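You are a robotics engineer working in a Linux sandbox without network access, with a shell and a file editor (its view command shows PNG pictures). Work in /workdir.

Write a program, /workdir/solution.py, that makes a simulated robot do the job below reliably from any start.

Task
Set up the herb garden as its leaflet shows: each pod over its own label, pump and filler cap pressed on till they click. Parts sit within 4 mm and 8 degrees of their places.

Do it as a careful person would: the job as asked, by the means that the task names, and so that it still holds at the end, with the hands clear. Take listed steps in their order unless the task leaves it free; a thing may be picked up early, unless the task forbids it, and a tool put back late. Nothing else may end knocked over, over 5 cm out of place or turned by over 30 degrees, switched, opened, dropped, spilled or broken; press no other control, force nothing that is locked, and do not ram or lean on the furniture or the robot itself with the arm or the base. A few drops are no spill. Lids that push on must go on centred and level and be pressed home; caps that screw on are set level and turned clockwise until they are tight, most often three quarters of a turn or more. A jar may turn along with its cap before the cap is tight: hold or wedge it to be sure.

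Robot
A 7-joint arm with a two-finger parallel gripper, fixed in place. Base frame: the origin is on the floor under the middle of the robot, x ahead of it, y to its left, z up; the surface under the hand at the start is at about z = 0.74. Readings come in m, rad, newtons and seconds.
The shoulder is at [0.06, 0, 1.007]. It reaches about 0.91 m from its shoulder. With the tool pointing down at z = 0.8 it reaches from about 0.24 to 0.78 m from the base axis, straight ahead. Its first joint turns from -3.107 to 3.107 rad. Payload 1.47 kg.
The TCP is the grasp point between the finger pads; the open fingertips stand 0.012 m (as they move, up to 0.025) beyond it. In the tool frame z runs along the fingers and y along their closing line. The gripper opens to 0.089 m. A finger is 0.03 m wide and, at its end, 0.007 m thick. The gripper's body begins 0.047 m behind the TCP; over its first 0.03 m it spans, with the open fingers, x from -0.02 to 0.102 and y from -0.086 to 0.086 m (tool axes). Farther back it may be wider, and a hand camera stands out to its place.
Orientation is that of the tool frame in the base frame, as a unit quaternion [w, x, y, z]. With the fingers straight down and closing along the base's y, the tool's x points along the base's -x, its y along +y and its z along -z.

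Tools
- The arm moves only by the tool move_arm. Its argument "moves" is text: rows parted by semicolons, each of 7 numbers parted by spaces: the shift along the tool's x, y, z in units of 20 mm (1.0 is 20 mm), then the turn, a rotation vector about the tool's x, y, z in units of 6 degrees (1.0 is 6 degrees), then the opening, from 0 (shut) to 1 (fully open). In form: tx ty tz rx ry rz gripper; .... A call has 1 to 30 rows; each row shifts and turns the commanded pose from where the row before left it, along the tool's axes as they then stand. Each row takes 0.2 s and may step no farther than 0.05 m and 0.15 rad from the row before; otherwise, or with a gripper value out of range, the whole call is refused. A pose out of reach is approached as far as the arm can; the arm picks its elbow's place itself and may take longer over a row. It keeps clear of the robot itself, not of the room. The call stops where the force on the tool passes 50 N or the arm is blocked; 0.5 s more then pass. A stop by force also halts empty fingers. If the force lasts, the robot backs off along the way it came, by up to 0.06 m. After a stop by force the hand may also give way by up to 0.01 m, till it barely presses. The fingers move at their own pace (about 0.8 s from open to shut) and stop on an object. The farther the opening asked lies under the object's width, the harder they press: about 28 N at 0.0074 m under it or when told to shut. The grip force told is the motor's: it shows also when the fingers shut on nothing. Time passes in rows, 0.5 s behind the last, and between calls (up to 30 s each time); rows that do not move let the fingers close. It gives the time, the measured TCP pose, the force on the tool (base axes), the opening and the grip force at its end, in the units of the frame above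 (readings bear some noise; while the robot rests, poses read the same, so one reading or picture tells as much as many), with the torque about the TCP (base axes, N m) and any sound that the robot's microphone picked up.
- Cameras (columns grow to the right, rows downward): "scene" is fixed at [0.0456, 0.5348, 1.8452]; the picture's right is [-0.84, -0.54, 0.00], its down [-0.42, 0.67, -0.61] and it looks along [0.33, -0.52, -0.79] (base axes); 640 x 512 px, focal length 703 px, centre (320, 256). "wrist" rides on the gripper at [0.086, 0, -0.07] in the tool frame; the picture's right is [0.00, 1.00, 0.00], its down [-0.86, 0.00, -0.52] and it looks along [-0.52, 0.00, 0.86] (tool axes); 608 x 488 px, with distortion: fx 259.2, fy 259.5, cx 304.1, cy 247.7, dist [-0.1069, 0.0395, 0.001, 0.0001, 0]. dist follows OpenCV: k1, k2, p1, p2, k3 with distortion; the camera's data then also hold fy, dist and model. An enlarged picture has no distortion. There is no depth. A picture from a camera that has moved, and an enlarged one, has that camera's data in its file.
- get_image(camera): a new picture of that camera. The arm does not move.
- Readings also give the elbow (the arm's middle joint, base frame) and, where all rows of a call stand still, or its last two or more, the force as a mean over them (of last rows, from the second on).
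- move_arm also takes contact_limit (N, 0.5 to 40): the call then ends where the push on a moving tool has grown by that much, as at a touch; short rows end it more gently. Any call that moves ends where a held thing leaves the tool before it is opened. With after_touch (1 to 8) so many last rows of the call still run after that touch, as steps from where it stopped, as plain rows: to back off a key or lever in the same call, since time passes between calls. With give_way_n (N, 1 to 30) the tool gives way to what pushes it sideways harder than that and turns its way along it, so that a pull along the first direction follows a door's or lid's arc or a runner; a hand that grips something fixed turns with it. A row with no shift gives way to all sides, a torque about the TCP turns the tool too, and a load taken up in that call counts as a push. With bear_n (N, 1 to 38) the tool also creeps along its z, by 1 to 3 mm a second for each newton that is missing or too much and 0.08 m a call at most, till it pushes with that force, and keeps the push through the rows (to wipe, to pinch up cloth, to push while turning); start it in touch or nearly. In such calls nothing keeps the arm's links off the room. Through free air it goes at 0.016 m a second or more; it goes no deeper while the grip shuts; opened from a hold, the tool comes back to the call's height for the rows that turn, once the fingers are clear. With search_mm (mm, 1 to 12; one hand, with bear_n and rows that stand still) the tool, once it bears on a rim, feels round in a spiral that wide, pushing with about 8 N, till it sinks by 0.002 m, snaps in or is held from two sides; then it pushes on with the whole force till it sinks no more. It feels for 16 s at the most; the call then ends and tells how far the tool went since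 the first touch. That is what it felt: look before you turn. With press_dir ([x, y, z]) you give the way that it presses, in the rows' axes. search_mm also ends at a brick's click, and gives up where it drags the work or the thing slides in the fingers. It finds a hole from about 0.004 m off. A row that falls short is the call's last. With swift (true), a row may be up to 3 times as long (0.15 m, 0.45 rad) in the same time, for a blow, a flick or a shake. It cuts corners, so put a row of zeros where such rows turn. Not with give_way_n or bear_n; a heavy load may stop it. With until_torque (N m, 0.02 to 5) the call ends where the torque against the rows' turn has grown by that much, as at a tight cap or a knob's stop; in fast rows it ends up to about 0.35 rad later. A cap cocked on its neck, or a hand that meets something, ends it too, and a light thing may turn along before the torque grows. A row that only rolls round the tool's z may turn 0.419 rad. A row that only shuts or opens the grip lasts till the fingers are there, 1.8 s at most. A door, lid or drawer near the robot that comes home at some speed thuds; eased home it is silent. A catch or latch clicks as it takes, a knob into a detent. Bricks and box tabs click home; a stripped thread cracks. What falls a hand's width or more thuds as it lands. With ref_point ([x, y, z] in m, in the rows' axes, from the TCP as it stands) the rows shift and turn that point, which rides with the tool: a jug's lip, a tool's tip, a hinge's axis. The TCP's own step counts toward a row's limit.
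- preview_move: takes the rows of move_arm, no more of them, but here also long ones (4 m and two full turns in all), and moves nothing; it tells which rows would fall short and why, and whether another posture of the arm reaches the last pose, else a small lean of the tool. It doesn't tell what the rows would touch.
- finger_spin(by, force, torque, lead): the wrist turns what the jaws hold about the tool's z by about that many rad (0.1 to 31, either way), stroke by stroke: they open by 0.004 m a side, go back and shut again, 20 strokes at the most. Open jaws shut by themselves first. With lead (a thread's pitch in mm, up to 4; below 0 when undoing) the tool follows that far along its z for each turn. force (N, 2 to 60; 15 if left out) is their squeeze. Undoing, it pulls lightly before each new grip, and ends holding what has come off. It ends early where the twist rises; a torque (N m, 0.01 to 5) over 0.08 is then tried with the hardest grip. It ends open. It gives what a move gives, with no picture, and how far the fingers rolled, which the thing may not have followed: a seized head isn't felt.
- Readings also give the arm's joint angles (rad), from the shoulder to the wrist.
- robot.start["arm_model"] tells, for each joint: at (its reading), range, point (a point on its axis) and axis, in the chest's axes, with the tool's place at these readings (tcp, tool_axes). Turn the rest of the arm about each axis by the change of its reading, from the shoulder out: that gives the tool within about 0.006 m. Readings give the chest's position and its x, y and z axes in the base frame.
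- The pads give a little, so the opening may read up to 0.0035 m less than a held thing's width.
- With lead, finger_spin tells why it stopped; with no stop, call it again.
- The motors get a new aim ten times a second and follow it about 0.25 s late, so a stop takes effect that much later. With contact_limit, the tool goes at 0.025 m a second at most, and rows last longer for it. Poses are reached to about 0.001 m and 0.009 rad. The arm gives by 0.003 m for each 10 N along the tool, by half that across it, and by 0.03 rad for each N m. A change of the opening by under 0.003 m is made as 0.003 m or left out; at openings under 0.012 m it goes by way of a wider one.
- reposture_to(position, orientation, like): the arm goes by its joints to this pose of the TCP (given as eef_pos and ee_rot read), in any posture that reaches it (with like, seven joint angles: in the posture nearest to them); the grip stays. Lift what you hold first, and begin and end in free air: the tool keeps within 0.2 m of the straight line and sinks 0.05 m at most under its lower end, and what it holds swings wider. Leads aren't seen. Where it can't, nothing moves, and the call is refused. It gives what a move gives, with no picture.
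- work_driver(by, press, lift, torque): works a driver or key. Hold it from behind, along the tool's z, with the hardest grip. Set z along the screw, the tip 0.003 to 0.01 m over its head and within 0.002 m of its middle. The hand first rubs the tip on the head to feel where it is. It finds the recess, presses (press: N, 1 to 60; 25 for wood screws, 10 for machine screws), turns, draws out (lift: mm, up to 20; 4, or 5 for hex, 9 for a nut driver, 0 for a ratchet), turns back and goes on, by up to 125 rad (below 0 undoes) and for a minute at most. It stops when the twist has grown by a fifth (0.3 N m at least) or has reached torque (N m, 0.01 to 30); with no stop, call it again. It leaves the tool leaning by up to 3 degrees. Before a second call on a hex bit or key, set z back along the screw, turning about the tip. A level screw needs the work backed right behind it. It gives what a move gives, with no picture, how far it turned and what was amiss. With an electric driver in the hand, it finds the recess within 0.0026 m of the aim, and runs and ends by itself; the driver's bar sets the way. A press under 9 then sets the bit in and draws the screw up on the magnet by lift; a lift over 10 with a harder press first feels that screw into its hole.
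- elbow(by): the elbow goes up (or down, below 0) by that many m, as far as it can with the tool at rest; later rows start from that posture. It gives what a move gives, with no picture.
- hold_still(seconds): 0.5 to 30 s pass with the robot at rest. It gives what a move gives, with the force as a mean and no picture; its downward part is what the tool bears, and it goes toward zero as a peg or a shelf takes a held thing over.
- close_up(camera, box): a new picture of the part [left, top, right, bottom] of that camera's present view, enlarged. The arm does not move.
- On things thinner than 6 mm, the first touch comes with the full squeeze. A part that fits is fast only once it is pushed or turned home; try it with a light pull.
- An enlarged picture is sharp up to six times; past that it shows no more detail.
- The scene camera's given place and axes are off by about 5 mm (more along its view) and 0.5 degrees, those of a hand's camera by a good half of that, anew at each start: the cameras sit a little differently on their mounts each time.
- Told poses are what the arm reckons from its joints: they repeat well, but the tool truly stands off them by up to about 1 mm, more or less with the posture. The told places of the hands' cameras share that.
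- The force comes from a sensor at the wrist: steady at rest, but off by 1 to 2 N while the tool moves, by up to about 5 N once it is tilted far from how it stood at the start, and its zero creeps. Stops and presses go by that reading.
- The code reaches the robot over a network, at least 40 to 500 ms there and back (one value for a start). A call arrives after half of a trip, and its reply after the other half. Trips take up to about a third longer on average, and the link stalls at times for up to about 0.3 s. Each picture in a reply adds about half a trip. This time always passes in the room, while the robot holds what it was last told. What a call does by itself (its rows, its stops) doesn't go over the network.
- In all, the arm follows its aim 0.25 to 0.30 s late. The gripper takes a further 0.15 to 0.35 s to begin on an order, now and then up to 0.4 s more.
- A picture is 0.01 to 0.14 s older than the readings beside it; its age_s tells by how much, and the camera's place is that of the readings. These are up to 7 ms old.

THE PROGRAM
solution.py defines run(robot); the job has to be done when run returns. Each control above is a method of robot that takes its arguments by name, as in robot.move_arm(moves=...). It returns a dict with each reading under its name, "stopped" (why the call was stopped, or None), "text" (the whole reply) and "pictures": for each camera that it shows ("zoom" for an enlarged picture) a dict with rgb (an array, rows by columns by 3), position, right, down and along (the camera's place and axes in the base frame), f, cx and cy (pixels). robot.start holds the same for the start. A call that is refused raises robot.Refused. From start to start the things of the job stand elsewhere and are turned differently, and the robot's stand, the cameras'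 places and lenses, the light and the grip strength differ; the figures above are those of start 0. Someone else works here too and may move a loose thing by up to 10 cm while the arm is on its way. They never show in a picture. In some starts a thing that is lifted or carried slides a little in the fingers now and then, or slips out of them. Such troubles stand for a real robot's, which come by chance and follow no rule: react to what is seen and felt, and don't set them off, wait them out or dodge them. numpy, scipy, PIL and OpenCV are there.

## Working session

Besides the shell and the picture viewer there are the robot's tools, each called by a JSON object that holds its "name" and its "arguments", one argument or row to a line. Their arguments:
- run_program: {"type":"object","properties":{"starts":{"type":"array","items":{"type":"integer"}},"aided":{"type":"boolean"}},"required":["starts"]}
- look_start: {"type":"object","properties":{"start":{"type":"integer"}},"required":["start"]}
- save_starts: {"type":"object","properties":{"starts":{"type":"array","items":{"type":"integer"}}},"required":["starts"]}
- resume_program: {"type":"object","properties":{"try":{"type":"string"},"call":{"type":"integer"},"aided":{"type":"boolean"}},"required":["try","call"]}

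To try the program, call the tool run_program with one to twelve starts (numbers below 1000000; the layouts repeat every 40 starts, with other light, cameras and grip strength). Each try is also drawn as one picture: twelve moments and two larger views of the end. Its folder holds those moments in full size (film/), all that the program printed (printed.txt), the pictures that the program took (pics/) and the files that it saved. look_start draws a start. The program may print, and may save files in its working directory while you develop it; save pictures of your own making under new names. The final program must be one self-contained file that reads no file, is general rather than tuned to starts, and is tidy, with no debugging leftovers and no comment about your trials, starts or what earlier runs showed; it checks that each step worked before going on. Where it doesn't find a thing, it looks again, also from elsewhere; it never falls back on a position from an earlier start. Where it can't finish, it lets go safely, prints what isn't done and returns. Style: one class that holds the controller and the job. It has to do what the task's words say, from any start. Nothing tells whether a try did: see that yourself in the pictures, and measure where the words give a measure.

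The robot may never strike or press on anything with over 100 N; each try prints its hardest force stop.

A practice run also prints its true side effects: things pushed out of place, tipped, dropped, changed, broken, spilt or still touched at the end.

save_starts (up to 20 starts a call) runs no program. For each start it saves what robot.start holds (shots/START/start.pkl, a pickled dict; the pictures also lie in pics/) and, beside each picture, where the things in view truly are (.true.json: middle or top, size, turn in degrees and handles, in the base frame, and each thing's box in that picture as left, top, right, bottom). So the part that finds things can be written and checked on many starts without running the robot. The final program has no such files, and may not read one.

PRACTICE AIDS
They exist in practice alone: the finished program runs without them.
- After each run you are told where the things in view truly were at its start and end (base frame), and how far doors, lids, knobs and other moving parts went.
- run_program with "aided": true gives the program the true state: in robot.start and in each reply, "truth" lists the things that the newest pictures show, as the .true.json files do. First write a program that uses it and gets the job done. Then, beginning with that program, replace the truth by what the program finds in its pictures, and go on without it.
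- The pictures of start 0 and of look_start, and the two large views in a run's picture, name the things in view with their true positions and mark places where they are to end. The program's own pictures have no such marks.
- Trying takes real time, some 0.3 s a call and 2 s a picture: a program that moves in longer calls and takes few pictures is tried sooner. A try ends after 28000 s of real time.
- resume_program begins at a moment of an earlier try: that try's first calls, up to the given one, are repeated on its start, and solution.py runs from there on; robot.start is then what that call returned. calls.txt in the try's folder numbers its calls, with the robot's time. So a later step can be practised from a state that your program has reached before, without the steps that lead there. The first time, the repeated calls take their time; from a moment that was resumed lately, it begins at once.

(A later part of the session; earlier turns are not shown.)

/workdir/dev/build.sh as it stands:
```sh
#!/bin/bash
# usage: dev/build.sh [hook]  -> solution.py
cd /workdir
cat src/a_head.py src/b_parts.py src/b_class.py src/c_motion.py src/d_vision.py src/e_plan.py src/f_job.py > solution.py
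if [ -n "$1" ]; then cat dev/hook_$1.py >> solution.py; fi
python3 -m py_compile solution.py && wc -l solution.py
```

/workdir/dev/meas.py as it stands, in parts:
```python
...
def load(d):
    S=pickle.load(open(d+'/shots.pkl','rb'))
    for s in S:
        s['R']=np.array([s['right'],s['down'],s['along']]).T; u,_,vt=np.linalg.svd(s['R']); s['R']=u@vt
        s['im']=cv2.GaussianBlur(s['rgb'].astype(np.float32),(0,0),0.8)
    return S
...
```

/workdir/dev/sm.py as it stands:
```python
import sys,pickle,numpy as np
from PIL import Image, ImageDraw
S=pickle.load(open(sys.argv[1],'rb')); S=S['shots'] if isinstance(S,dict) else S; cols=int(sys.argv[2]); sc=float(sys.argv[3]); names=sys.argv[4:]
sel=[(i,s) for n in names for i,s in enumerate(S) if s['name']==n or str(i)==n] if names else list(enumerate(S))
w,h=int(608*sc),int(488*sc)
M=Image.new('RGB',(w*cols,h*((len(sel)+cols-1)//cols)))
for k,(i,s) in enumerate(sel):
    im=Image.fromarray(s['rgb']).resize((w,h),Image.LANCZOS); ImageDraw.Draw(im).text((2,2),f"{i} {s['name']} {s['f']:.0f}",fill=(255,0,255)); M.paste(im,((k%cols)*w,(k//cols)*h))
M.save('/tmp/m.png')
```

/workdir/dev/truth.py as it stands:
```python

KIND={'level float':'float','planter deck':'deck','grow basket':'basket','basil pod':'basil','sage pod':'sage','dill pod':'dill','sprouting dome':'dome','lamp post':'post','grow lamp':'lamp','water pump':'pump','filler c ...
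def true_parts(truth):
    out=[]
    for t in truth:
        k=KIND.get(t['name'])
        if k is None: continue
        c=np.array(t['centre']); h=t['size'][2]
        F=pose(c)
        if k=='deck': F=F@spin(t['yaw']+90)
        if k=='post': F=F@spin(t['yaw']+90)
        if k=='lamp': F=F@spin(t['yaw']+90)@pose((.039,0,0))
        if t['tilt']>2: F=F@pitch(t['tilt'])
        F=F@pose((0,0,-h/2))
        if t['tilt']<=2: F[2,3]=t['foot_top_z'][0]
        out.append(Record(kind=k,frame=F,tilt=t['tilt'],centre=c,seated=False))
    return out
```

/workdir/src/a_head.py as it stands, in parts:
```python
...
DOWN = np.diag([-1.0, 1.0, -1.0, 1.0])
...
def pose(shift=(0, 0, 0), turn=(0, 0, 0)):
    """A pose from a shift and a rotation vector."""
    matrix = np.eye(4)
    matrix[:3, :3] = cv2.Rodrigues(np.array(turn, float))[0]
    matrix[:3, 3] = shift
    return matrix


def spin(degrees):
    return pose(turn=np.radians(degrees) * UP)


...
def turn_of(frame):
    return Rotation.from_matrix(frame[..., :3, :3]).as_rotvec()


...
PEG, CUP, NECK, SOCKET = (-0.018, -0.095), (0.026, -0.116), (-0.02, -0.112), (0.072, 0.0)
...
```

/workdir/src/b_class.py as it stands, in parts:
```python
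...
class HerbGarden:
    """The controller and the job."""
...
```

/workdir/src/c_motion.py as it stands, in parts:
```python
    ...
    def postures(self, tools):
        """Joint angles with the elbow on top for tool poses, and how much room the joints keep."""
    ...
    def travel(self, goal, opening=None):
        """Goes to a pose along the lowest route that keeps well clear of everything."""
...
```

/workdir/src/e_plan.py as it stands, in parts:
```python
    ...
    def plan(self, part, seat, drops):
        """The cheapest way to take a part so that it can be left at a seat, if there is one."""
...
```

```bash
cd /workdir; for n in 14 15 17 19; do echo "######## $n"; grep -v -e '^lifted' -e '^drop' -e '^hover' runs/013_start$n/log.txt | cut -c1-190; done | head -330
```

```text
######## 14
==== pump (np.float64(0.012093762277276357), 0.0)
down part [-17.9, -94.7, 11.9] F [ 0.8  0.  -0.8] w 0.0297 17.2 stopped in row 10: the force on the tool changed by as much 
touch part [-18.4, -94.8, 10.3] F [ 0.2 -0.2  0.7] w 0.0115 0.1 stopped in row 6: the force on the tool changed by as much a
bear 5 part [-18.2, -95.0, 10.1] F [-1.6  0.4  4.8] w 0.0115 0.5 
bear 10 part [-18.1, -95.0, 9.9] F [-4.   0.9 10.5] w 0.0115 0.1 
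bear 15 part [-17.7, -95.0, 9.3] F [-6.7  1.6 16.7] w 0.012 0.1 
bear 20 part [-17.6, -95.3, 9.2] F [-7.1  1.  19. ] w 0.012 0.0 
   HEARD snap 45.6
bear 25 part [-18.3, -95.2, 8.5] F [-11.9   2.7  25.2] w 0.0124 1.4 
[([-18.0, -95.0, 26.0], -155.0, 0), ([18.0, 0.0, 30.0], -90.0, 0)]
==== float (np.float64(0.0), 0.0)
down part [26.6, -115.7, 8.2] F [ 0.1 -0.1  0.4] w 0.006 27.3 stopped in row 12: the force on the tool changed by as much 
[([26.0, -116.0, 47.0], -32.0, 0), ([18.0, 0.0, 30.0], -90.0, 0)]
==== deck None
==== basket (np.float64(0.0), 0.0)
down part [0.4, 95.0, 16.0] F [0.6 0.2 0.1] w 0.0407 19.2 
[([0.0, 95.0, 33.0], -60.0, 0), ([-96.0, 285.0, 25.0], -156.0, 0), ([4.0, 342.0, 25.0], 158.0, 0), ([18.0, 0.0, 30.0], -90.0, 0)]
==== basket (np.float64(0.0), 0.0)
down part [0.5, 25.1, 14.9] F [ 0.2 -0.1 -0.2] w 0.0407 18.1 
[([0.0, 95.0, 33.0], -60.0, 0), ([1.0, 25.0, 33.0], -111.0, 0), ([4.0, 342.0, 25.0], 158.0, 0), ([18.0, 0.0, 30.0], -90.0, 0)]
==== basket (np.float64(0.0), 0.0)
   off [ 34.7 -20.   38.2] 0 189.9 0.0363 None
   off [ 5.7 22.7 94.5] 0 197.9 0.0363 None
   off [-19.6  66.9  64. ] 0 203.2 0.0363 None
   off [-18.2  68.2  63.7] 0 204.4 0.0363 None
   off [-19.6  67.4  64.3] 0 205.7 0.0363 None
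   off [-19.1  66.2  64.1] 0 206.9 0.0363 None
   off [-18.9  67.6   7.7] 0 210.8 0.0363 None
down part [0.1, -45.2, 15.6] F [ 0.  -0.2  0. ] w 0.0363 0.0 
[([0.0, 95.0, 33.0], -60.0, 0), ([1.0, 25.0, 33.0], -111.0, 0), ([-31.0, 322.0, 25.0], 161.0, 0), ([18.0, 0.0, 30.0], -90.0, 0)]
==== basil (np.float64(0.8767361111111187), 0.0)
down part [-0.3, 96.1, 36.6] F [-0.1 -0.1 -0.2] w 0.0288 18.2 
[([0.0, 94.0, 39.0], -18.0, 0), ([18.0, 0.0, 30.0], -90.0, 0)]
==== sage (np.float64(0.8767361111111187), 0.0)
down part [-0.8, 25.1, 35.3] F [-0.1  0.1  0.2] w 0.0292 17.7 
[([0.0, 25.0, 39.0], -129.0, 0), ([18.0, 0.0, 30.0], -90.0, 0)]
==== dill (np.float64(0.8767361111111187), 0.0)
down part [-0.2, -45.4, 34.6] F [ 0.3 -0.1 -0.2] w 0.0297 18.0 
[([0.0, -46.0, 35.0], 11.0, 0), ([18.0, 0.0, 30.0], -90.0, 0)]
==== dome (np.float64(0.895432222451882), 0.0)
down part [0.1, 95.4, 65.5] F [ 0.2  0.  -0.4] w 0.046 6.7 
[([0.0, 95.0, 65.0], 30.0, 0), ([96.0, 272.0, 16.0], -172.0, 0), ([-17.0, 209.0, 16.0], -4.0, 0), ([18.0, 0.0, 30.0], -90.0, 0)]
==== dome (np.float64(0.661417123588411), 0.0)
down part [0.4, 25.6, 64.7] F [ 0.2 -0.1 -0.2] w 0.0465 9.3 
[([0.0, 95.0, 65.0], 30.0, 0), ([1.0, 24.0, 65.0], 9.0, 0), ([-17.0, 209.0, 16.0], -4.0, 0), ([18.0, 0.0, 30.0], -90.0, 0)]
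==== dome (np.float64(0.6614171235884114), 0.0)
down part [0.2, -45.0, 64.8] F [ 0.1  0.2 -0.5] w 0.0467 12.1 
[([0.0, 95.0, 65.0], 30.0, 0), ([1.0, 24.0, 65.0], 9.0, 0), ([0.0, -46.0, 54.0], -19.0, 0), ([18.0, 0.0, 30.0], -90.0, 0)]
==== cap (np.float64(0.6181575430590279), 0.0)
down part [-19.3, -112.9, 53.6] F [-0.2  0.5 -0.3] w 0.0308 16.8 
touch part [-20.3, -112.1, 56.2] F [0.1 0.1 0.1] w 0.0 22.6 
bear 5 part [-20.0, -112.2, 45.9] F [ 0.4  0.  -0.5] w 0.0 22.3 
bear 10 part [-20.7, -112.7, 24.2] F [ 0.1  0.2 -0.1] w 0.0 22.5 
bear 15 part [-18.4, -114.9, 18.0] F [-3.9 -0.6 15. ] w 0.0 21.9 
bear 20 part [-18.1, -115.0, 17.9] F [-6.6  0.1 19.6] w 0.0 22.9 
bear 25 part [-16.8, -115.8, 16.9] F [-6.8  1.  25.4] w 0.0 22.8 
bear 30 part [-15.4, -116.0, 16.5] F [-5.9  0.7 27.8] w 0.0 22.4 
bear 38 part [-12.2, -115.5, 13.3] F [-4.2  2.6 31.8] w 0.0 22.3 
[([-25.0, -126.0, 23.0], 127.0, 139), ([18.0, 0.0, 30.0], -90.0, 0)]
==== post (np.float64(0.0), 0.0)
   off [ 0.5 -0.5  2.8] 1 477.1 0.0179 None
   off [ 1.  -0.   2.9] 0 478.3 0.0179 None
   off [0.8 0.3 3.2] 0 479.4 0.0179 None
   off [ 0.5 -0.2  3.2] 0 480.6 0.0179 None
   off [0.8 0.3 2.9] 0 484.9 0.0179 stopped in row 16: the force on the tool changed by as much as was asked; the commanded pose now lies on the row's line, as far along as the tool got
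down part [73.7, -0.4, 24.9] F [-0.2  0.2  0.4] w 0.0179 18.6 stopped in row 16: the force on the tool changed by as much 
search part [74.6, 1.3, 23.4] F [-3.3  0.1  7.4] w 0.0179 18.6 
down part [74.3, 1.5, 23.3] F [-0.3 -0.1  0.4] w 0.0179 19.1 stopped in row 2: the force on the tool changed by as much a
[([73.0, 0.0, 117.0], 0.0, 0), ([18.0, 0.0, 30.0], -90.0, 0)]
==== lamp (np.float64(0.5932029259581517), 0.0)
   off [-1.2  0.7 -1.3] 5 537.0 0.0239 stopped in row 3: the force on the tool changed by as much as was asked; the commanded pose now lies on the row's line, as far along as the tool got
down part [72.1, -0.4, 208.5] F [ 0.   0.4 -1. ] w 0.0239 16.5 stopped in row 3: the force on the tool changed by as much a
   off [-0.4  1.1 -1. ] 3 549.2 0.0239 stopped in row 5: it sank and bears again, or is held from two sides; the commanded pose is now the measured one
search part [70.1, -1.7, 186.2] F [0.9 0.3 0. ] w 0.0239 16.6 stopped in row 5: it sank and bears again, or is held from t
   off [-0.5  1.1 -1. ] 3 550.4 0.0239 stopped in row 2: the force on the tool changed by as much as was asked; the commanded pose now lies on the row's line, as far along as the tool got
down part [70.2, -1.7, 186.2] F [1.1 0.3 0. ] w 0.0239 16.0 stopped in row 2: the force on the tool changed by as much a
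[([31.0, -2.0, 203.0], -90.0, 3), ([18.0, 0.0, 30.0], -90.0, 0)]
######## 15
==== pump (np.float64(0.012093762277276357), 0.0)
down part [-17.7, -95.4, 9.4] F [-0.2  0.4  0.9] w 0.0293 18.2 stopped in row 11: the force on the tool changed by as much 
touch part [-17.1, -95.0, 9.4] F [0.  0.6 1.2] w 0.0117 0.0 stopped in row 5: the force on the tool changed by as much a
bear 5 part [-17.1, -95.4, 9.3] F [-1.3  1.2  4.7] w 0.0117 0.0 
bear 10 part [-16.9, -95.6, 9.0] F [-3.   2.3 11.6] w 0.0117 0.1 
bear 15 part [-16.7, -95.8, 8.9] F [-3.9  3.1 14.1] w 0.0117 0.3 
   HEARD snap 43.3
bear 20 part [-17.1, -95.8, 7.8] F [-6.5  4.6 20.1] w 0.0121 1.6 
[([-18.0, -95.0, 26.0], 109.0, 0), ([18.0, -0.0, 30.0], -90.0, 0)]
==== float (np.float64(0.0), 0.0)
down part [26.6, -115.9, 7.5] F [0.  0.  0.5] w 0.0059 26.9 stopped in row 12: the force on the tool changed by as much 
[([26.0, -115.0, 47.0], -33.0, 0), ([18.0, -0.0, 30.0], -90.0, 0)]
==== deck (np.float64(1.6026244277894885), 0.0)
down part [0.3, 1.0, 59.9] F [ 0.1 -0.2 -1.2] w 0.0068 25.2 stopped in row 11: the force on the tool changed by as much 
   off [ 0.5 -0.4 -1.6] 4 127.2 0.0073 None
search part [-0.4, -0.4, 53.4] F [ 5.4 -0.2  6.8] w 0.0073 16.1 
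   off [ 0.3 -0.3 -1.7] 4 128.7 0.0073 stopped in row 2: the force on the tool changed by as much as was asked; the commanded pose now lies on the row's line, as far along as the tool got
down part [-0.3, -0.6, 53.4] F [0.9 0.2 0.3] w 0.0073 16.0 stopped in row 2: the force on the tool changed by as much a
[([0.0, -1.0, 65.0], -90.0, 0), ([18.0, -0.0, 30.0], -90.0, 0)]
==== basket (np.float64(1.5632626316611882), 0.0)
down part [-0.1, 94.8, 24.5] F [ 0.1  0.  -0.3] w 0.0405 18.6 
[([0.0, 95.0, 45.0], -64.0, 0), ([-105.0, 320.0, 25.0], -90.0, 0), ([-20.0, 320.0, 25.0], -90.0, 0), ([18.0, -0.0, 30.0], -90.0, 0)]
==== basket (np.float64(0.41006944444445204), 0.0)
down part [0.4, 24.4, 25.1] F [ 0.1 -0.1  0.3] w 0.0407 16.5 
[([0.0, 95.0, 45.0], -64.0, 0), ([-1.0, 25.0, 45.0], -76.0, 0), ([-20.0, 320.0, 25.0], -90.0, 0), ([18.0, -0.0, 30.0], -90.0, 0)]
==== basket (np.float64(0.41006944444445204), 0.0)
down part [0.4, -46.0, 25.2] F [0.4 0.  0.5] w 0.0407 18.7 
[([0.0, 95.0, 45.0], -64.0, 0), ([-1.0, 25.0, 45.0], -76.0, 0), ([1.0, -45.0, 45.0], -150.0, 0), ([18.0, -0.0, 30.0], -90.0, 0)]
==== basil (np.float64(0.8767361111111187), 0.0)
down part [0.3, 95.2, 35.7] F [0.1 0.2 0.4] w 0.0297 15.4 
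[([0.0, 95.0, 51.0], -12.0, 0), ([18.0, -0.0, 30.0], -90.0, 0)]
==== sage (np.float64(0.8767361111111187), 0.0)
down part [-0.0, 25.0, 34.9] F [0.4 0.3 0.4] w 0.0293 18.1 
[([0.0, 25.0, 51.0], 150.0, 0), ([18.0, -0.0, 30.0], -90.0, 0)]
==== dill (np.float64(0.8767361111111187), 0.0)
   off [ 1.2 -0.2 41.1] 0 337.9 0.0224 stopped in row 4: the held thing left the tool; the commanded pose is now the measured one
   off [-43.  365.   80.9] 0 345.0 0.0264 None
   off [-42.8 365.   81.2] 0 346.5 0.0264 None
   off [-47.5 365.3  80.3] 0 347.9 0.0264 None
   off [-41.9 365.2  82.1] 0 349.3 0.0264 None
   off [-42.9 364.6  35.1] 0 353.3 0.0264 None
down part [-0.3, -44.5, 34.2] F [0.4 0.3 0.4] w 0.0264 0.1 
[([44.0, 320.0, 27.0], -149.0, 0), ([18.0, -0.0, 30.0], -90.0, 0)]
==== dome (np.float64(1.7515485191169033), 0.375)
down part [-0.2, 95.6, 69.7] F [0.2 0.3 1.1] w 0.046 6.5 stopped in row 8: the force on the tool changed by as much a
[([0.0, 95.0, 77.0], 166.0, 0), ([-105.0, 235.0, 16.0], -90.0, 0), ([-31.0, 246.0, 16.0], -74.0, 0), ([18.0, -0.0, 30.0], -90.0, 0)]
==== dome (np.float64(1.005021254151567), 0.0)
down part [0.1, 24.4, 68.9] F [0.5 0.  0.3] w 0.046 7.8 stopped in row 9: the force on the tool changed by as much a
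[([0.0, 95.0, 77.0], 166.0, 0), ([0.0, 24.0, 77.0], 135.0, 0), ([-31.0, 246.0, 16.0], -74.0, 0), ([18.0, -0.0, 30.0], -90.0, 0)]
==== dome (np.float64(0.7968479097965127), 0.0)
down part [-0.6, -44.6, 64.7] F [ 0.4 -0.1  0.5] w 0.0469 10.0 
[([0.0, 95.0, 77.0], 166.0, 0), ([0.0, 24.0, 77.0], 135.0, 0), ([0.0, -45.0, 77.0], -144.0, 0), ([18.0, -0.0, 30.0], -90.0, 0)]
==== cap (np.float64(2.2786518515251784), 0.0)
down part [-21.0, -112.1, 64.7] F [ 0.5 -0.1  0.3] w 0.0319 18.0 stopped in row 6: the force on the tool changed by as much a
touch part [-19.3, -112.1, 59.4] F [0.4 0.2 1.1] w 0.0 22.3 stopped in row 5: the force on the tool changed by as much a
bear 5 part [-19.1, -112.3, 59.2] F [-0.3  0.6  5.5] w 0.0 22.1 
bear 10 part [-18.9, -112.4, 59.0] F [-1.7  1.4  9.6] w 0.0 22.2 
bear 15 part [-18.7, -112.3, 58.4] F [-3.9  2.9 15.1] w 0.0 21.8 
   HEARD snap 531.6
bear 20 part [-18.1, -113.0, 57.6] F [-4.7  3.6 20.3] w 0.0 21.8 
[([-20.0, -113.0, 66.0], 65.0, 0), ([18.0, -0.0, 30.0], -90.0, 0)]
==== post (np.float64(0.0), 0.0)
down part [73.5, -0.3, 21.2] F [ 0.3 -0.1  0.5] w 0.018 18.1 stopped in row 17: the force on the tool changed by as much 
   off [-0.9  0.3 -2.1] 0 581.1 0.018 None
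search part [73.6, -0.9, 19.9] F [-0.7  0.6  8. ] w 0.018 18.2 
   off [-0.9  0.3 -2.2] 0 582.6 0.018 stopped in row 3: the force on the tool changed by as much as was asked; the commanded pose now lies on the row's line, as far along as the tool got
down part [73.5, -1.3, 19.8] F [ 0.  -0.3  0.8] w 0.018 18.3 stopped in row 3: the force on the tool changed by as much a
[([73.0, -0.0, 117.0], 1.0, 0), ([18.0, -0.0, 30.0], -90.0, 0)]
==== lamp (np.float64(0.9221505399306346), 0.0)
down part [71.5, 1.2, 198.9] F [-5.9 -0.2 -0.2] w 0.024 18.7 stopped in row 5: the force on the tool changed by as much a
   off [-0.9  0.1 -0.1] 9 642.0 0.024 None
search part [52.8, 1.1, 123.9] F [ 0.2 -0.1 -0.1] w 0.024 18.4 
   off [-1.   0.  -0.4] 9 644.4 0.024 stopped in row 8: the force on the tool changed by as much as was asked; the commanded pose now lies on the row's line, as far along as the tool got
down part [52.7, 1.2, 101.5] F [-1.2 -0.1 -0.7] w 0.024 18.6 stopped in row 8: the force on the tool changed by as much a
   HEARD thud 647.7
[([-143.0, 1.0, 11.0], -89.0, 173), ([21.0, -0.0, 30.0], -90.0, 0)]
######## 17
==== pump (np.float64(1.5262759877421757), 0.5549999999999999)
   off [-0.5  0.8 -0.1] 4 21.9 0.03 None
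down part [-17.7, -95.1, 9.0] F [0.1 0.2 0.2] w 0.03 17.9 stopped in row 11: the force on the tool changed by as much 
touch part [-18.2, -95.1, 9.2] F [-0.1  0.1  0.5] w 0.012 0.0 stopped in row 5: the force on the tool changed by as much a
bear 5 part [-17.8, -95.0, 9.0] F [-2.2  0.1  5.2] w 0.012 0.0 
bear 10 part [-17.7, -95.2, 8.9] F [-4.5  2.4 10.2] w 0.012 0.1 
bear 15 part [-17.7, -95.2, 8.8] F [-5.4  2.  14.4] w 0.012 0.0 
bear 20 part [-17.5, -95.8, 8.7] F [-7.9  3.8 19.9] w 0.012 1.0 
bear 25 part [-17.3, -96.0, 8.6] F [-10.5   4.8  25.1] w 0.0124 1.5 
   HEARD snap 47.7
bear 30 part [-17.9, -95.7, 7.4] F [-15.1   7.3  31. ] w 0.0124 1.2 
[([-18.0, -95.0, 26.0], 166.0, 0), ([18.0, -0.0, 30.0], -90.0, 0)]
==== float (np.float64(0.0), 0.0)
EXC RuntimeError('the arm did not get there (None)')
######## 19
==== pump (np.float64(0.012093762277276357), 0.0)
down part [-17.5, -94.9, 10.1] F [-0.1 -0.5  0.2] w 0.0291 18.0 stopped in row 11: the force on the tool changed by as much 
touch part [-17.9, -95.1, 9.2] F [0.1 0.1 0.7] w 0.0125 0.0 stopped in row 5: the force on the tool changed by as much a
bear 5 part [-17.5, -95.6, 9.0] F [-0.5  0.6  5.7] w 0.0125 0.0 
bear 10 part [-17.4, -95.8, 8.9] F [-2.2  2.2  9.5] w 0.0125 0.1 
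bear 15 part [-17.2, -96.3, 8.7] F [-4.3  3.4 15.6] w 0.0125 0.5 
   HEARD snap 48.4
bear 20 part [-16.9, -96.6, 7.8] F [-6.5  4.7 19.5] w 0.0096 11.0 
[([-21.0, -94.0, 26.0], 72.0, 0), ([16.0, -0.0, 30.0], -91.0, 0)]
==== float (np.float64(0.4431483474218635), 0.375)
down part [25.9, -116.2, 29.2] F [-0.5  0.   0.5] w 0.006 27.3 stopped in row 7: the force on the tool changed by as much a
   off [ 1.7  1.  -1.1] 5 91.7 0.006 None
search part [28.8, -117.7, 28.5] F [-4.  -0.4  7.7] w 0.006 26.6 
   off [-0.  0. -2.] 2 93.0 0.006 stopped in row 3: the force on the tool changed by as much as was asked; the commanded pose now lies on the row's line, as far along as the tool got
down part [30.2, -120.1, 28.1] F [-0.3 -0.5  0.4] w 0.006 26.7 stopped in row 3: the force on the tool changed by as much a
[([31.0, -121.0, 69.0], 176.0, 0), ([16.0, -0.0, 30.0], -91.0, 0)]
==== deck (np.float64(0.6634807314968012), 0.0)
   off [ 0.3 -0.6 -0.8] 2 117.9 0.0068 stopped in row 11: the force on the tool changed by as much as was asked; the commanded pose now lies on the row's line, as far along as the tool got
down part [-0.4, -0.9, 62.2] F [ 0.1 -0.1 -1. ] w 0.0068 24.9 stopped in row 11: the force on the tool changed by as much 
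   off [-0.2 -0.2 -1.3] 8 124.0 0.0073 stopped in row 5: it sank and bears again, or is held from two sides; the commanded pose is now the measured one
search part [2.5, 1.1, 57.8] F [-0.2  0.1  0.7] w 0.0073 16.5 stopped in row 5: it sank and bears again, or is held from t
   off [ 0.3 -1.2 -1. ] 8 125.1 0.0073 stopped in row 2: the force on the tool changed by as much as was asked; the commanded pose now lies on the row's line, as far along as the tool got
down part [2.5, 0.7, 58.0] F [-0.7  0.3  0.8] w 0.0073 16.4 stopped in row 2: the force on the tool changed by as much a
[([1.0, -0.0, 72.0], -92.0, 8), ([16.0, -0.0, 30.0], -91.0, 0)]
==== basket (np.float64(0.41006944444445204), 0.0)
down part [0.3, 96.1, 26.7] F [-0.2  0.3  0.4] w 0.0395 16.7 stopped in row 12: the force on the tool changed by as much 
[([2.0, 96.0, 50.0], -121.0, 5), ([-105.0, 320.0, 25.0], -90.0, 0), ([-20.0, 320.0, 25.0], -90.0, 0), ([16.0, -0.0, 30.0], -91.0, 0)]
==== basket (np.float64(0.41006944444445204), 0.0)
down part [-0.6, 24.6, 28.3] F [0.  0.2 0.7] w 0.0395 16.3 stopped in row 12: the force on the tool changed by as much 
[([3.0, 96.0, 50.0], -121.0, 5), ([1.0, 25.0, 51.0], -120.0, 5), ([-20.0, 320.0, 25.0], -90.0, 0), ([16.0, -0.0, 30.0], -91.0, 0)]
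==== basket (np.float64(0.41006944444445204), 0.0)
down part [-0.2, -45.4, 29.6] F [-0.2 -0.1  0.5] w 0.0395 16.6 stopped in row 12: the force on the tool changed by as much 
[([4.0, 96.0, 50.0], -121.0, 5), ([2.0, 25.0, 51.0], -120.0, 5), ([0.0, -46.0, 53.0], -135.0, 5), ([16.0, -0.0, 30.0], -91.0, 0)]
==== basil (np.float64(0.8767361111111187), 0.0)
down part [-0.6, 96.0, 34.8] F [ 0.3 -0.1 -0.2] w 0.0289 18.1 
[([-1.0, 96.0, 56.0], -1.0, 5), ([16.0, -0.0, 30.0], -91.0, 0)]
==== sage (np.float64(0.8767361111111187), 0.0)
down part [-0.1, 25.2, 41.4] F [ 0.  -0.2  0.5] w 0.0296 18.8 stopped in row 12: the force on the tool changed by as much 
   off [-1.6  0.5  0. ] 5 264.8 0.0296 stopped in row 5: it sank and bears again, or is held from two sides; the commanded pose is now the measured one
search part [-0.2, 25.8, 34.5] F [-0.2 -0.1  0.9] w 0.0296 18.0 stopped in row 5: it sank and bears again, or is held from t
   off [-2.3 -0.4  0.2] 5 265.9 0.0296 stopped in row 2: the force on the tool changed by as much as was asked; the commanded pose now lies on the row's line, as far along as the tool got
down part [-0.1, 25.5, 34.6] F [-0.2  0.2  1.2] w 0.0296 17.9 stopped in row 2: the force on the tool changed by as much a
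[([1.0, 26.0, 58.0], 166.0, 5), ([16.0, -0.0, 30.0], -91.0, 0)]
==== dill (np.float64(0.8767361111111187), 0.0)
down part [0.2, -45.1, 35.9] F [ 0.2 -0.4  0.3] w 0.0291 18.1 
[([-3.0, -44.0, 59.0], -107.0, 5), ([16.0, -0.0, 30.0], -91.0, 0)]
==== dome (np.float64(0.9354519191216093), 0.0)
   off [0.1 0.6 0.5] 2 322.8 0.0473 stopped in row 9: the force on the tool changed by as much as was asked; the commanded pose now lies on the row's line, as far along as the tool got
down part [0.6, 94.6, 68.0] F [-0.2 -0.1  0.6] w 0.0473 8.0 stopped in row 9: the force on the tool changed by as much a
[([-1.0, 96.0, 81.0], 128.0, 5), ([-105.0, 235.0, 16.0], -90.0, 0), ([70.0, 316.0, 16.0], 3.0, 0), ([16.0, -0.0, 30.0], -91.0, 0)]
==== dome (np.float64(0.6614171235884114), 0.0)
   off [-0.2  0.1 -0.2] 2 348.8 0.0473 stopped in row 7: the force on the tool changed by as much as was asked; the commanded pose now lies on the row's line, as far along as the tool got
down part [-0.1, 24.8, 75.3] F [ 0.2 -0.1  0.1] w 0.0473 8.6 stopped in row 7: the force on the tool changed by as much a
   off [-0.2 -0.4 -2.6] 3 356.3 0.0473 stopped in row 5: it sank and bears again, or is held from two sides; the commanded pose is now the measured one
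search part [-2.3, 23.9, 63.9] F [ 0.  -0.4  0.5] w 0.0473 8.6 stopped in row 5: it sank and bears again, or is held from t
   off [-0.2 -0.2 -2.6] 3 357.4 0.0473 stopped in row 2: the force on the tool changed by as much as was asked; the commanded pose now lies on the row's line, as far along as the tool got
down part [-2.1, 23.8, 63.9] F [ 0.  -0.1  0.2] w 0.0473 8.6 stopped in row 2: the force on the tool changed by as much a
[([-1.0, 95.0, 79.0], 128.0, 3), ([-2.0, 24.0, 82.0], -75.0, 3), ([70.0, 316.0, 16.0], 3.0, 0), ([16.0, -0.0, 30.0], -91.0, 0)]
==== dome (np.float64(0.6614171235884125), 0.0)
down part [-0.3, -45.6, 78.1] F [ 0.3  0.1 -0.2] w 0.0463 5.7 stopped in row 8: the force on the tool changed by as much a
   off [ 1.1 -0.2 -3.7] 5 389.1 0.046 stopped in row 5: it sank and bears again, or is held from two sides; the commanded pose is now the measured one
search part [-0.0, -45.5, 71.8] F [ 0.1 -0.2  0.4] w 0.046 5.3 stopped in row 5: it sank and bears again, or is held from t
   off [ 1.3 -0.9 -4.1] 6 390.1 0.046 stopped in row 2: the force on the tool changed by as much as was asked; the commanded pose now lies on the row's line, as far along as the tool got
down part [0.3, -45.9, 71.4] F [ 0.3 -0.2 -0.2] w 0.046 5.7 stopped in row 2: the force on the tool changed by as much a
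[([-5.0, 95.0, 83.0], 128.0, 7), ([-5.0, 24.0, 83.0], -74.0, 7), ([1.0, -45.0, 89.0], 89.0, 7), ([16.0, -0.0, 30.0], -91.0, 0)]
==== cap (np.float64(1.463076931554236), 0.0)
down part [-20.1, -111.5, 68.6] F [-0.1  0.1  0.6] w 0.0317 18.2 stopped in row 5: the force on the tool changed by as much a
   off [-0.2  0.5 -2.3] 2 429.1 0.0307 stopped in row 5: it sank and bears again, or is held from two sides; the commanded pose is now the measured one
search part [-25.1, -112.5, 61.7] F [-0.2  0.7  2. ] w 0.0307 15.3 stopped in row 5: it sank and bears again, or is held from t
   off [-0.3  0.5 -2.3] 3 430.2 0.0307 stopped in row 3: the force on the tool changed by as much as was asked; the commanded pose now lies on the row's line, as far along as the tool got
down part [-25.2, -112.5, 61.7] F [-0.2  0.3  1.6] w 0.0307 15.7 stopped in row 3: the force on the tool changed by as much a
touch part [-19.3, -111.8, 64.3] F [0.3 0.4 1.3] w 0.0 21.7 stopped in row 6: the force on the tool changed by as much a
bear 5 part [-18.5, -112.0, 63.8] F [1.  0.7 4.3] w 0.0 22.0 
bear 10 part [-17.8, -112.3, 63.4] F [-1.1  2.5  9.7] w 0.0 21.5 
bear 15 part [-17.8, -112.3, 63.2] F [-3.3  4.3 14.7] w 0.0 22.5 
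bear 20 part [-17.6, -112.2, 63.0] F [-6.   6.6 21. ] w 0.0 22.3 
bear 25 part [-17.6, -112.4, 62.9] F [-6.5  7.  25.1] w 0.0 21.9 
bear 30 part [-17.3, -112.6, 62.6] F [-9.4  9.2 31.2] w 0.0 22.1 
bear 38 part [-16.9, -112.9, 62.6] F [-12.8  11.9  38.8] w 0.0 22.3 
[([-26.0, -112.0, 71.0], -138.0, 7), ([16.0, -0.0, 30.0], -91.0, 0)]
==== post (np.float64(0.0), 0.0)
down part [72.4, -0.7, 21.4] F [-0.3 -0.4  0.3] w 0.0179 18.1 stopped in row 16: the force on the tool changed by as much 
search part [73.4, 0.3, 20.5] F [-1.5  0.2  8.3] w 0.0179 18.8 
down part [73.3, 0.4, 20.4] F [-0.3 -0.3  0.8] w 0.0179 18.6 stopped in row 3: the force on the tool changed by as much a
[([71.0, -1.0, 117.0], -1.0, 0), ([16.0, -0.0, 30.0], -91.0, 0)]
==== lamp None
```

```bash
cd /workdir
tail -4 runs/013_start17/calls.txt | cut -c1-1500; ls runs/013_start17; python3 dev/sm.py runs/007_start1/shots.pkl 4 0.55
```

```text
28 49.2 s move_arm
29 49.4 s close_up
30 56.0 s move_arm
31 57.4 s move_arm
calls.txt
film
film.png
log.txt
pics
printed.txt
shots.pkl
solution.py
```

View /workdir/runs/013_start17/film.png

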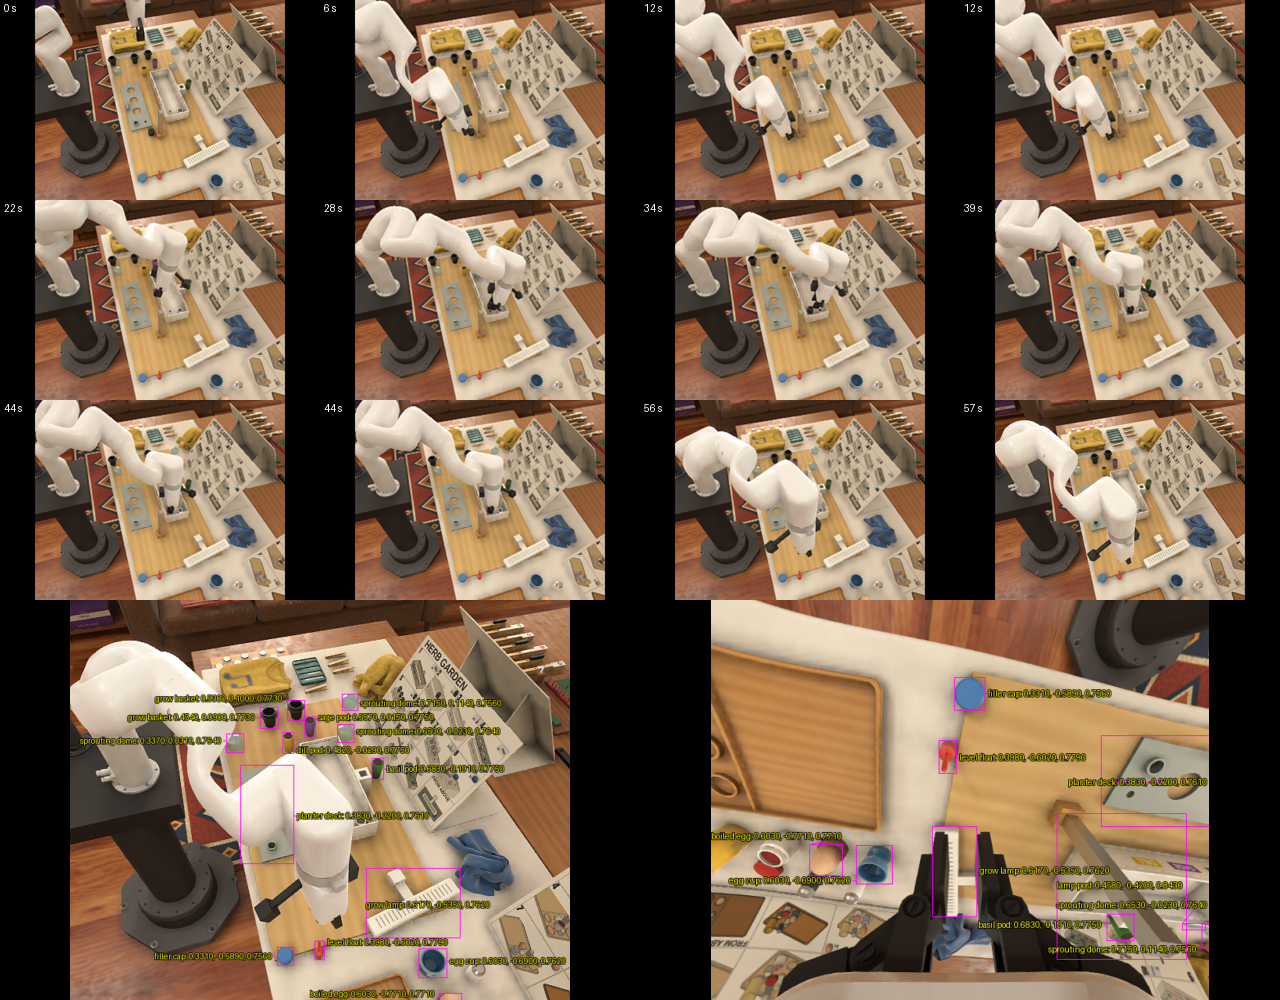

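```bash
cd /workdir; cat dev/truth.py > dev/hook_t.py; cat >> dev/hook_t.py <<'E'
def run(robot):
    import pickle
    class R:
        def __init__(s): s.start=dict(pickle.load(open('/workdir/shots/17/start.pkl','rb')))
    r0=robot.hold_still(seconds=.5); robot.start=dict(robot.start,**{k:v for k,v in r0.items()})
    print(list(robot.start))
    robot.start['arm_model']=AM
    j=HerbGarden(robot); L=open('log.txt','w')
    def log(*a): print(*a,file=L,flush=True)
    j.tank=j.bench=pose((.558,-.22,.748)); j.parts=true_parts(TR)
    p=[p for p in j.parts if p.kind=='float'][0]
    w=j.plan(p,j.tank@pose((*CUP,.008)),[0]); goal=w.tool@pose((0,0,-.05)); log(goal,j.postures(goal[None]),j.joints)
    note=j.note
    def n2(r): note(r); log(r['text']); return r
    j.note=n2
    try: j.travel(goal,.016)
    except Exception as e: log(e)
    j.note=note
    # precision tests with explicit commanded pose
    def rows(steps,rests=0,**k):
        m='; '.join(' '.join(f'{v:.4f}' for v in [*s[:3,3]/.02,*turn_of(s)/np.radians(6),.2]) for s in steps+[np.eye(4)]*rests)
        return note(robot.move_arm(moves=m,**k))
    def err(g): e=inv(g)@j.tool; return np.r_[e[:3,3]*1e3,np.degrees(turn_of(e))].round(2).tolist()
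    rng=np.random.default_rng(0)
    for gain in (1,.6):
      for t in range(4):
        g=j.tank@pose((rng.uniform(-.05,.05),rng.uniform(-.1,.1),.2))@spin(rng.uniform(60,300))@DOWN
        j.travel(g); log('gain',gain,err(g),j.joints)
        for i in range(5):
            e=inv(j.tool)@g; rows([pose(e[:3,3]*gain,turn_of(e)*gain)],1); log('   ',err(g))
        for i in range(5):
            g=g@pose((0,0,.004)); rows([pose((0,0,.004))]); log('   down',err(g))
        for i in range(5):
            g=g@pose((0,0,.002)); e=inv(j.tool)@g; rows([pose(e[:3,3]*[gain,gain,1],turn_of(e)*gain)]); log('   down corrected',err(g))
E
python3 - <<'E'
import pickle,numpy as np
d=pickle.load(open('/workdir/runs/011_start17/survey.pkl','rb'))
am={k:np.array(v).tolist() for k,v in d['start']['arm_model'].items()}
open('/workdir/dev/hook_t.py','a').write('\nAM=%r\nTR=%r\n'%(am,d['truth']))
E
sed -i '/class R:/,+1d' dev/hook_t.py; dev/build.sh t
```

```text
549 solution.py
```

{"name": "resume_program", "arguments": {
  "try": "013_start17",
  "call": 29
}}

```text
start 17: the program crashed; ended at 60 s after 4 calls; force stops 0; side effects: none; picture: runs/014_start17/film.png
truly, at the start (base frame, m): level float middle [0.398, -0.602, 0.779], turned 149.0 degrees; planter deck middle [0.383, -0.22, 0.761], turned -90.0 degrees; grow basket middle [0.326, 0.108, 0.773], turned -88.0 degrees; basil pod middle [0.683, -0.191, 0.775], turned -171.0 degrees; sprouting dome middle [0.337, 0.031, 0.764], turned 105.0 degrees; grow basket middle [0.454, 0.09, 0.773], turned 39.0 degrees; sage pod middle [0.557, 0.015, 0.775], turned 161.0 degrees; sprouting dome middle [0.653, -0.023, 0.764], turned 76.0 degrees; grow basket middle [0.538, 0.1, 0.773], turned -90.0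 degrees; dill pod middle [0.482, -0.029, 0.775], turned -121.0 degrees; sprouting dome middle [0.715, 0.114, 0.756], turned 19.0 degrees; lamp post middle [0.458, -0.42, 0.843], turned -90.0 degrees; grow lamp middle [0.617, -0.535, 0.762], turned 10.0 degrees; water pump middle [0.42, -0.402, 0.766], turned 1.0 degrees; filler cap middle [0.331, -0.589, 0.756], turned -95.0 degrees; planter tank middle [0.575, -0.22, 0.778], turned -90.0 degrees
truly, at the end (base frame, m): level float middle [0.398, -0.602, 0.779], turned 149.0 degrees; planter deck middle [0.383, -0.22, 0.761], turned -90.0 degrees; basil pod middle [0.683, -0.191, 0.775], turned -171.0 degrees; sprouting dome middle [0.337, 0.031, 0.764], turned 105.0 degrees; grow basket middle [0.454, 0.09, 0.773], turned 39.0 degrees; sage pod middle [0.557, 0.015, 0.775], turned 161.0 degrees; sprouting dome middle [0.653, -0.023, 0.764], turned 76.0 degrees; grow basket middle [0.538, 0.1, 0.773], turned -90.0 degrees; dill pod middle [0.482, -0.029, 0.775], turned -121.0 degrees; sprouting dome middle [0.715, 0.114, 0.756], turned 19.0 degrees; lamp post middle [0.458, -0.42, 0.843], turned -90.0 degrees; grow lamp middle [0.617, -0.535, 0.762], turned 10.0 degrees; water pump middle [0.54, -0.315, 0.774], turned 166.0 degrees; filler cap middle [0.331, -0.589, 0.756], turned -95.0 degrees; egg cup middle [0.603, -0.69, 0.762], turned -90.0 degrees; boiled egg middle [0.603, -0.771, 0.771], turned -90.0 degrees
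['stopped', 'text', 'time_s', 'eef_pos', 'ee_rot', 'wrist_force', 'wrist_torque', 'width', 'gripper_force', 'joint angles', 'elbow', 'chest position', 'chest axes', '2.07 times; it has an f, cx and cy of its own', 'pictures', 'arm_model', 'mean force']
Traceback (most recent call last):
  File "solution.py", line 540, in run
    j.travel(g); log('gain',gain,err(g),j.joints)
    ~~~~~~~~^^^
  File "solution.py", line 439, in travel
    raise Setback(f"the arm did not get there ({stopped})")
RuntimeError: the arm did not get there (None)
```

```bash
cd /workdir; cat runs/014_start17/log.txt | cut -c1-400
```

```text
[[-1.          0.          0.          0.398     ]
 [ 0.          1.          0.         -0.602     ]
 [ 0.          0.         -1.          0.87788263]
 [ 0.          0.          0.          1.        ]] (array([[-1.05919829e+00,  9.11917713e-01,  0.00000000e+00,
         9.38409755e-01, -1.05817686e-04,  1.29105161e+00,
         2.08236509e+00]]), array([0.48840975])) [-0.892  0.51   0.361  1.765 -0.225  0.906 -0.173]
time_s: 57.3
eef_pos: [0.4064, -0.5838, 0.9971]
ee_rot: [0.001, -0.085, 0.996, -0.001]
wrist_force: [0.1, 0.2, 0.1]
wrist_torque: [-0.04, 0.02, 0.0]
width: 0.016
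gripper_force: 0.1
joint angles: [-0.997, 0.946, -0.133, 0.539, 0.11, 1.66, 1.908]
elbow: [0.2001, -0.229, 1.136]
out of reach, approached as far as the arm can: row 26 (row 26: the arm is stretched; short by 0.005 m and 0.035 rad)
joints allow a turn about the tool's z of: [1.222, -5.061]
chest position: [0.0001, 0.0, 1.0069]
chest axes: [[1.0, 0.0, 0.0], [0.0, 1.0, 0.0], [0.0, 0.0, 1.0]]
time_s: 58.5
eef_pos: [0.4056, -0.5832, 0.9376]
ee_rot: [0.001, -0.085, 0.996, 0.0]
wrist_force: [0.3, -0.1, -0.2]
wrist_torque: [0.01, 0.05, 0.01]
width: 0.016
gripper_force: 0.1
joint angles: [-1.004, 0.827, -0.066, 0.916, 0.051, 1.398, 1.913]
elbow: [0.1919, -0.214, 1.1669]
joints allow a turn about the tool's z of: [1.222, -5.236]
chest position: [0.0001, 0.0001, 1.0069]
chest axes: [[1.0, 0.0, 0.0], [0.0, 1.0, 0.0], [0.0, 0.0, 1.0]]
the arm did not get there (None)
```

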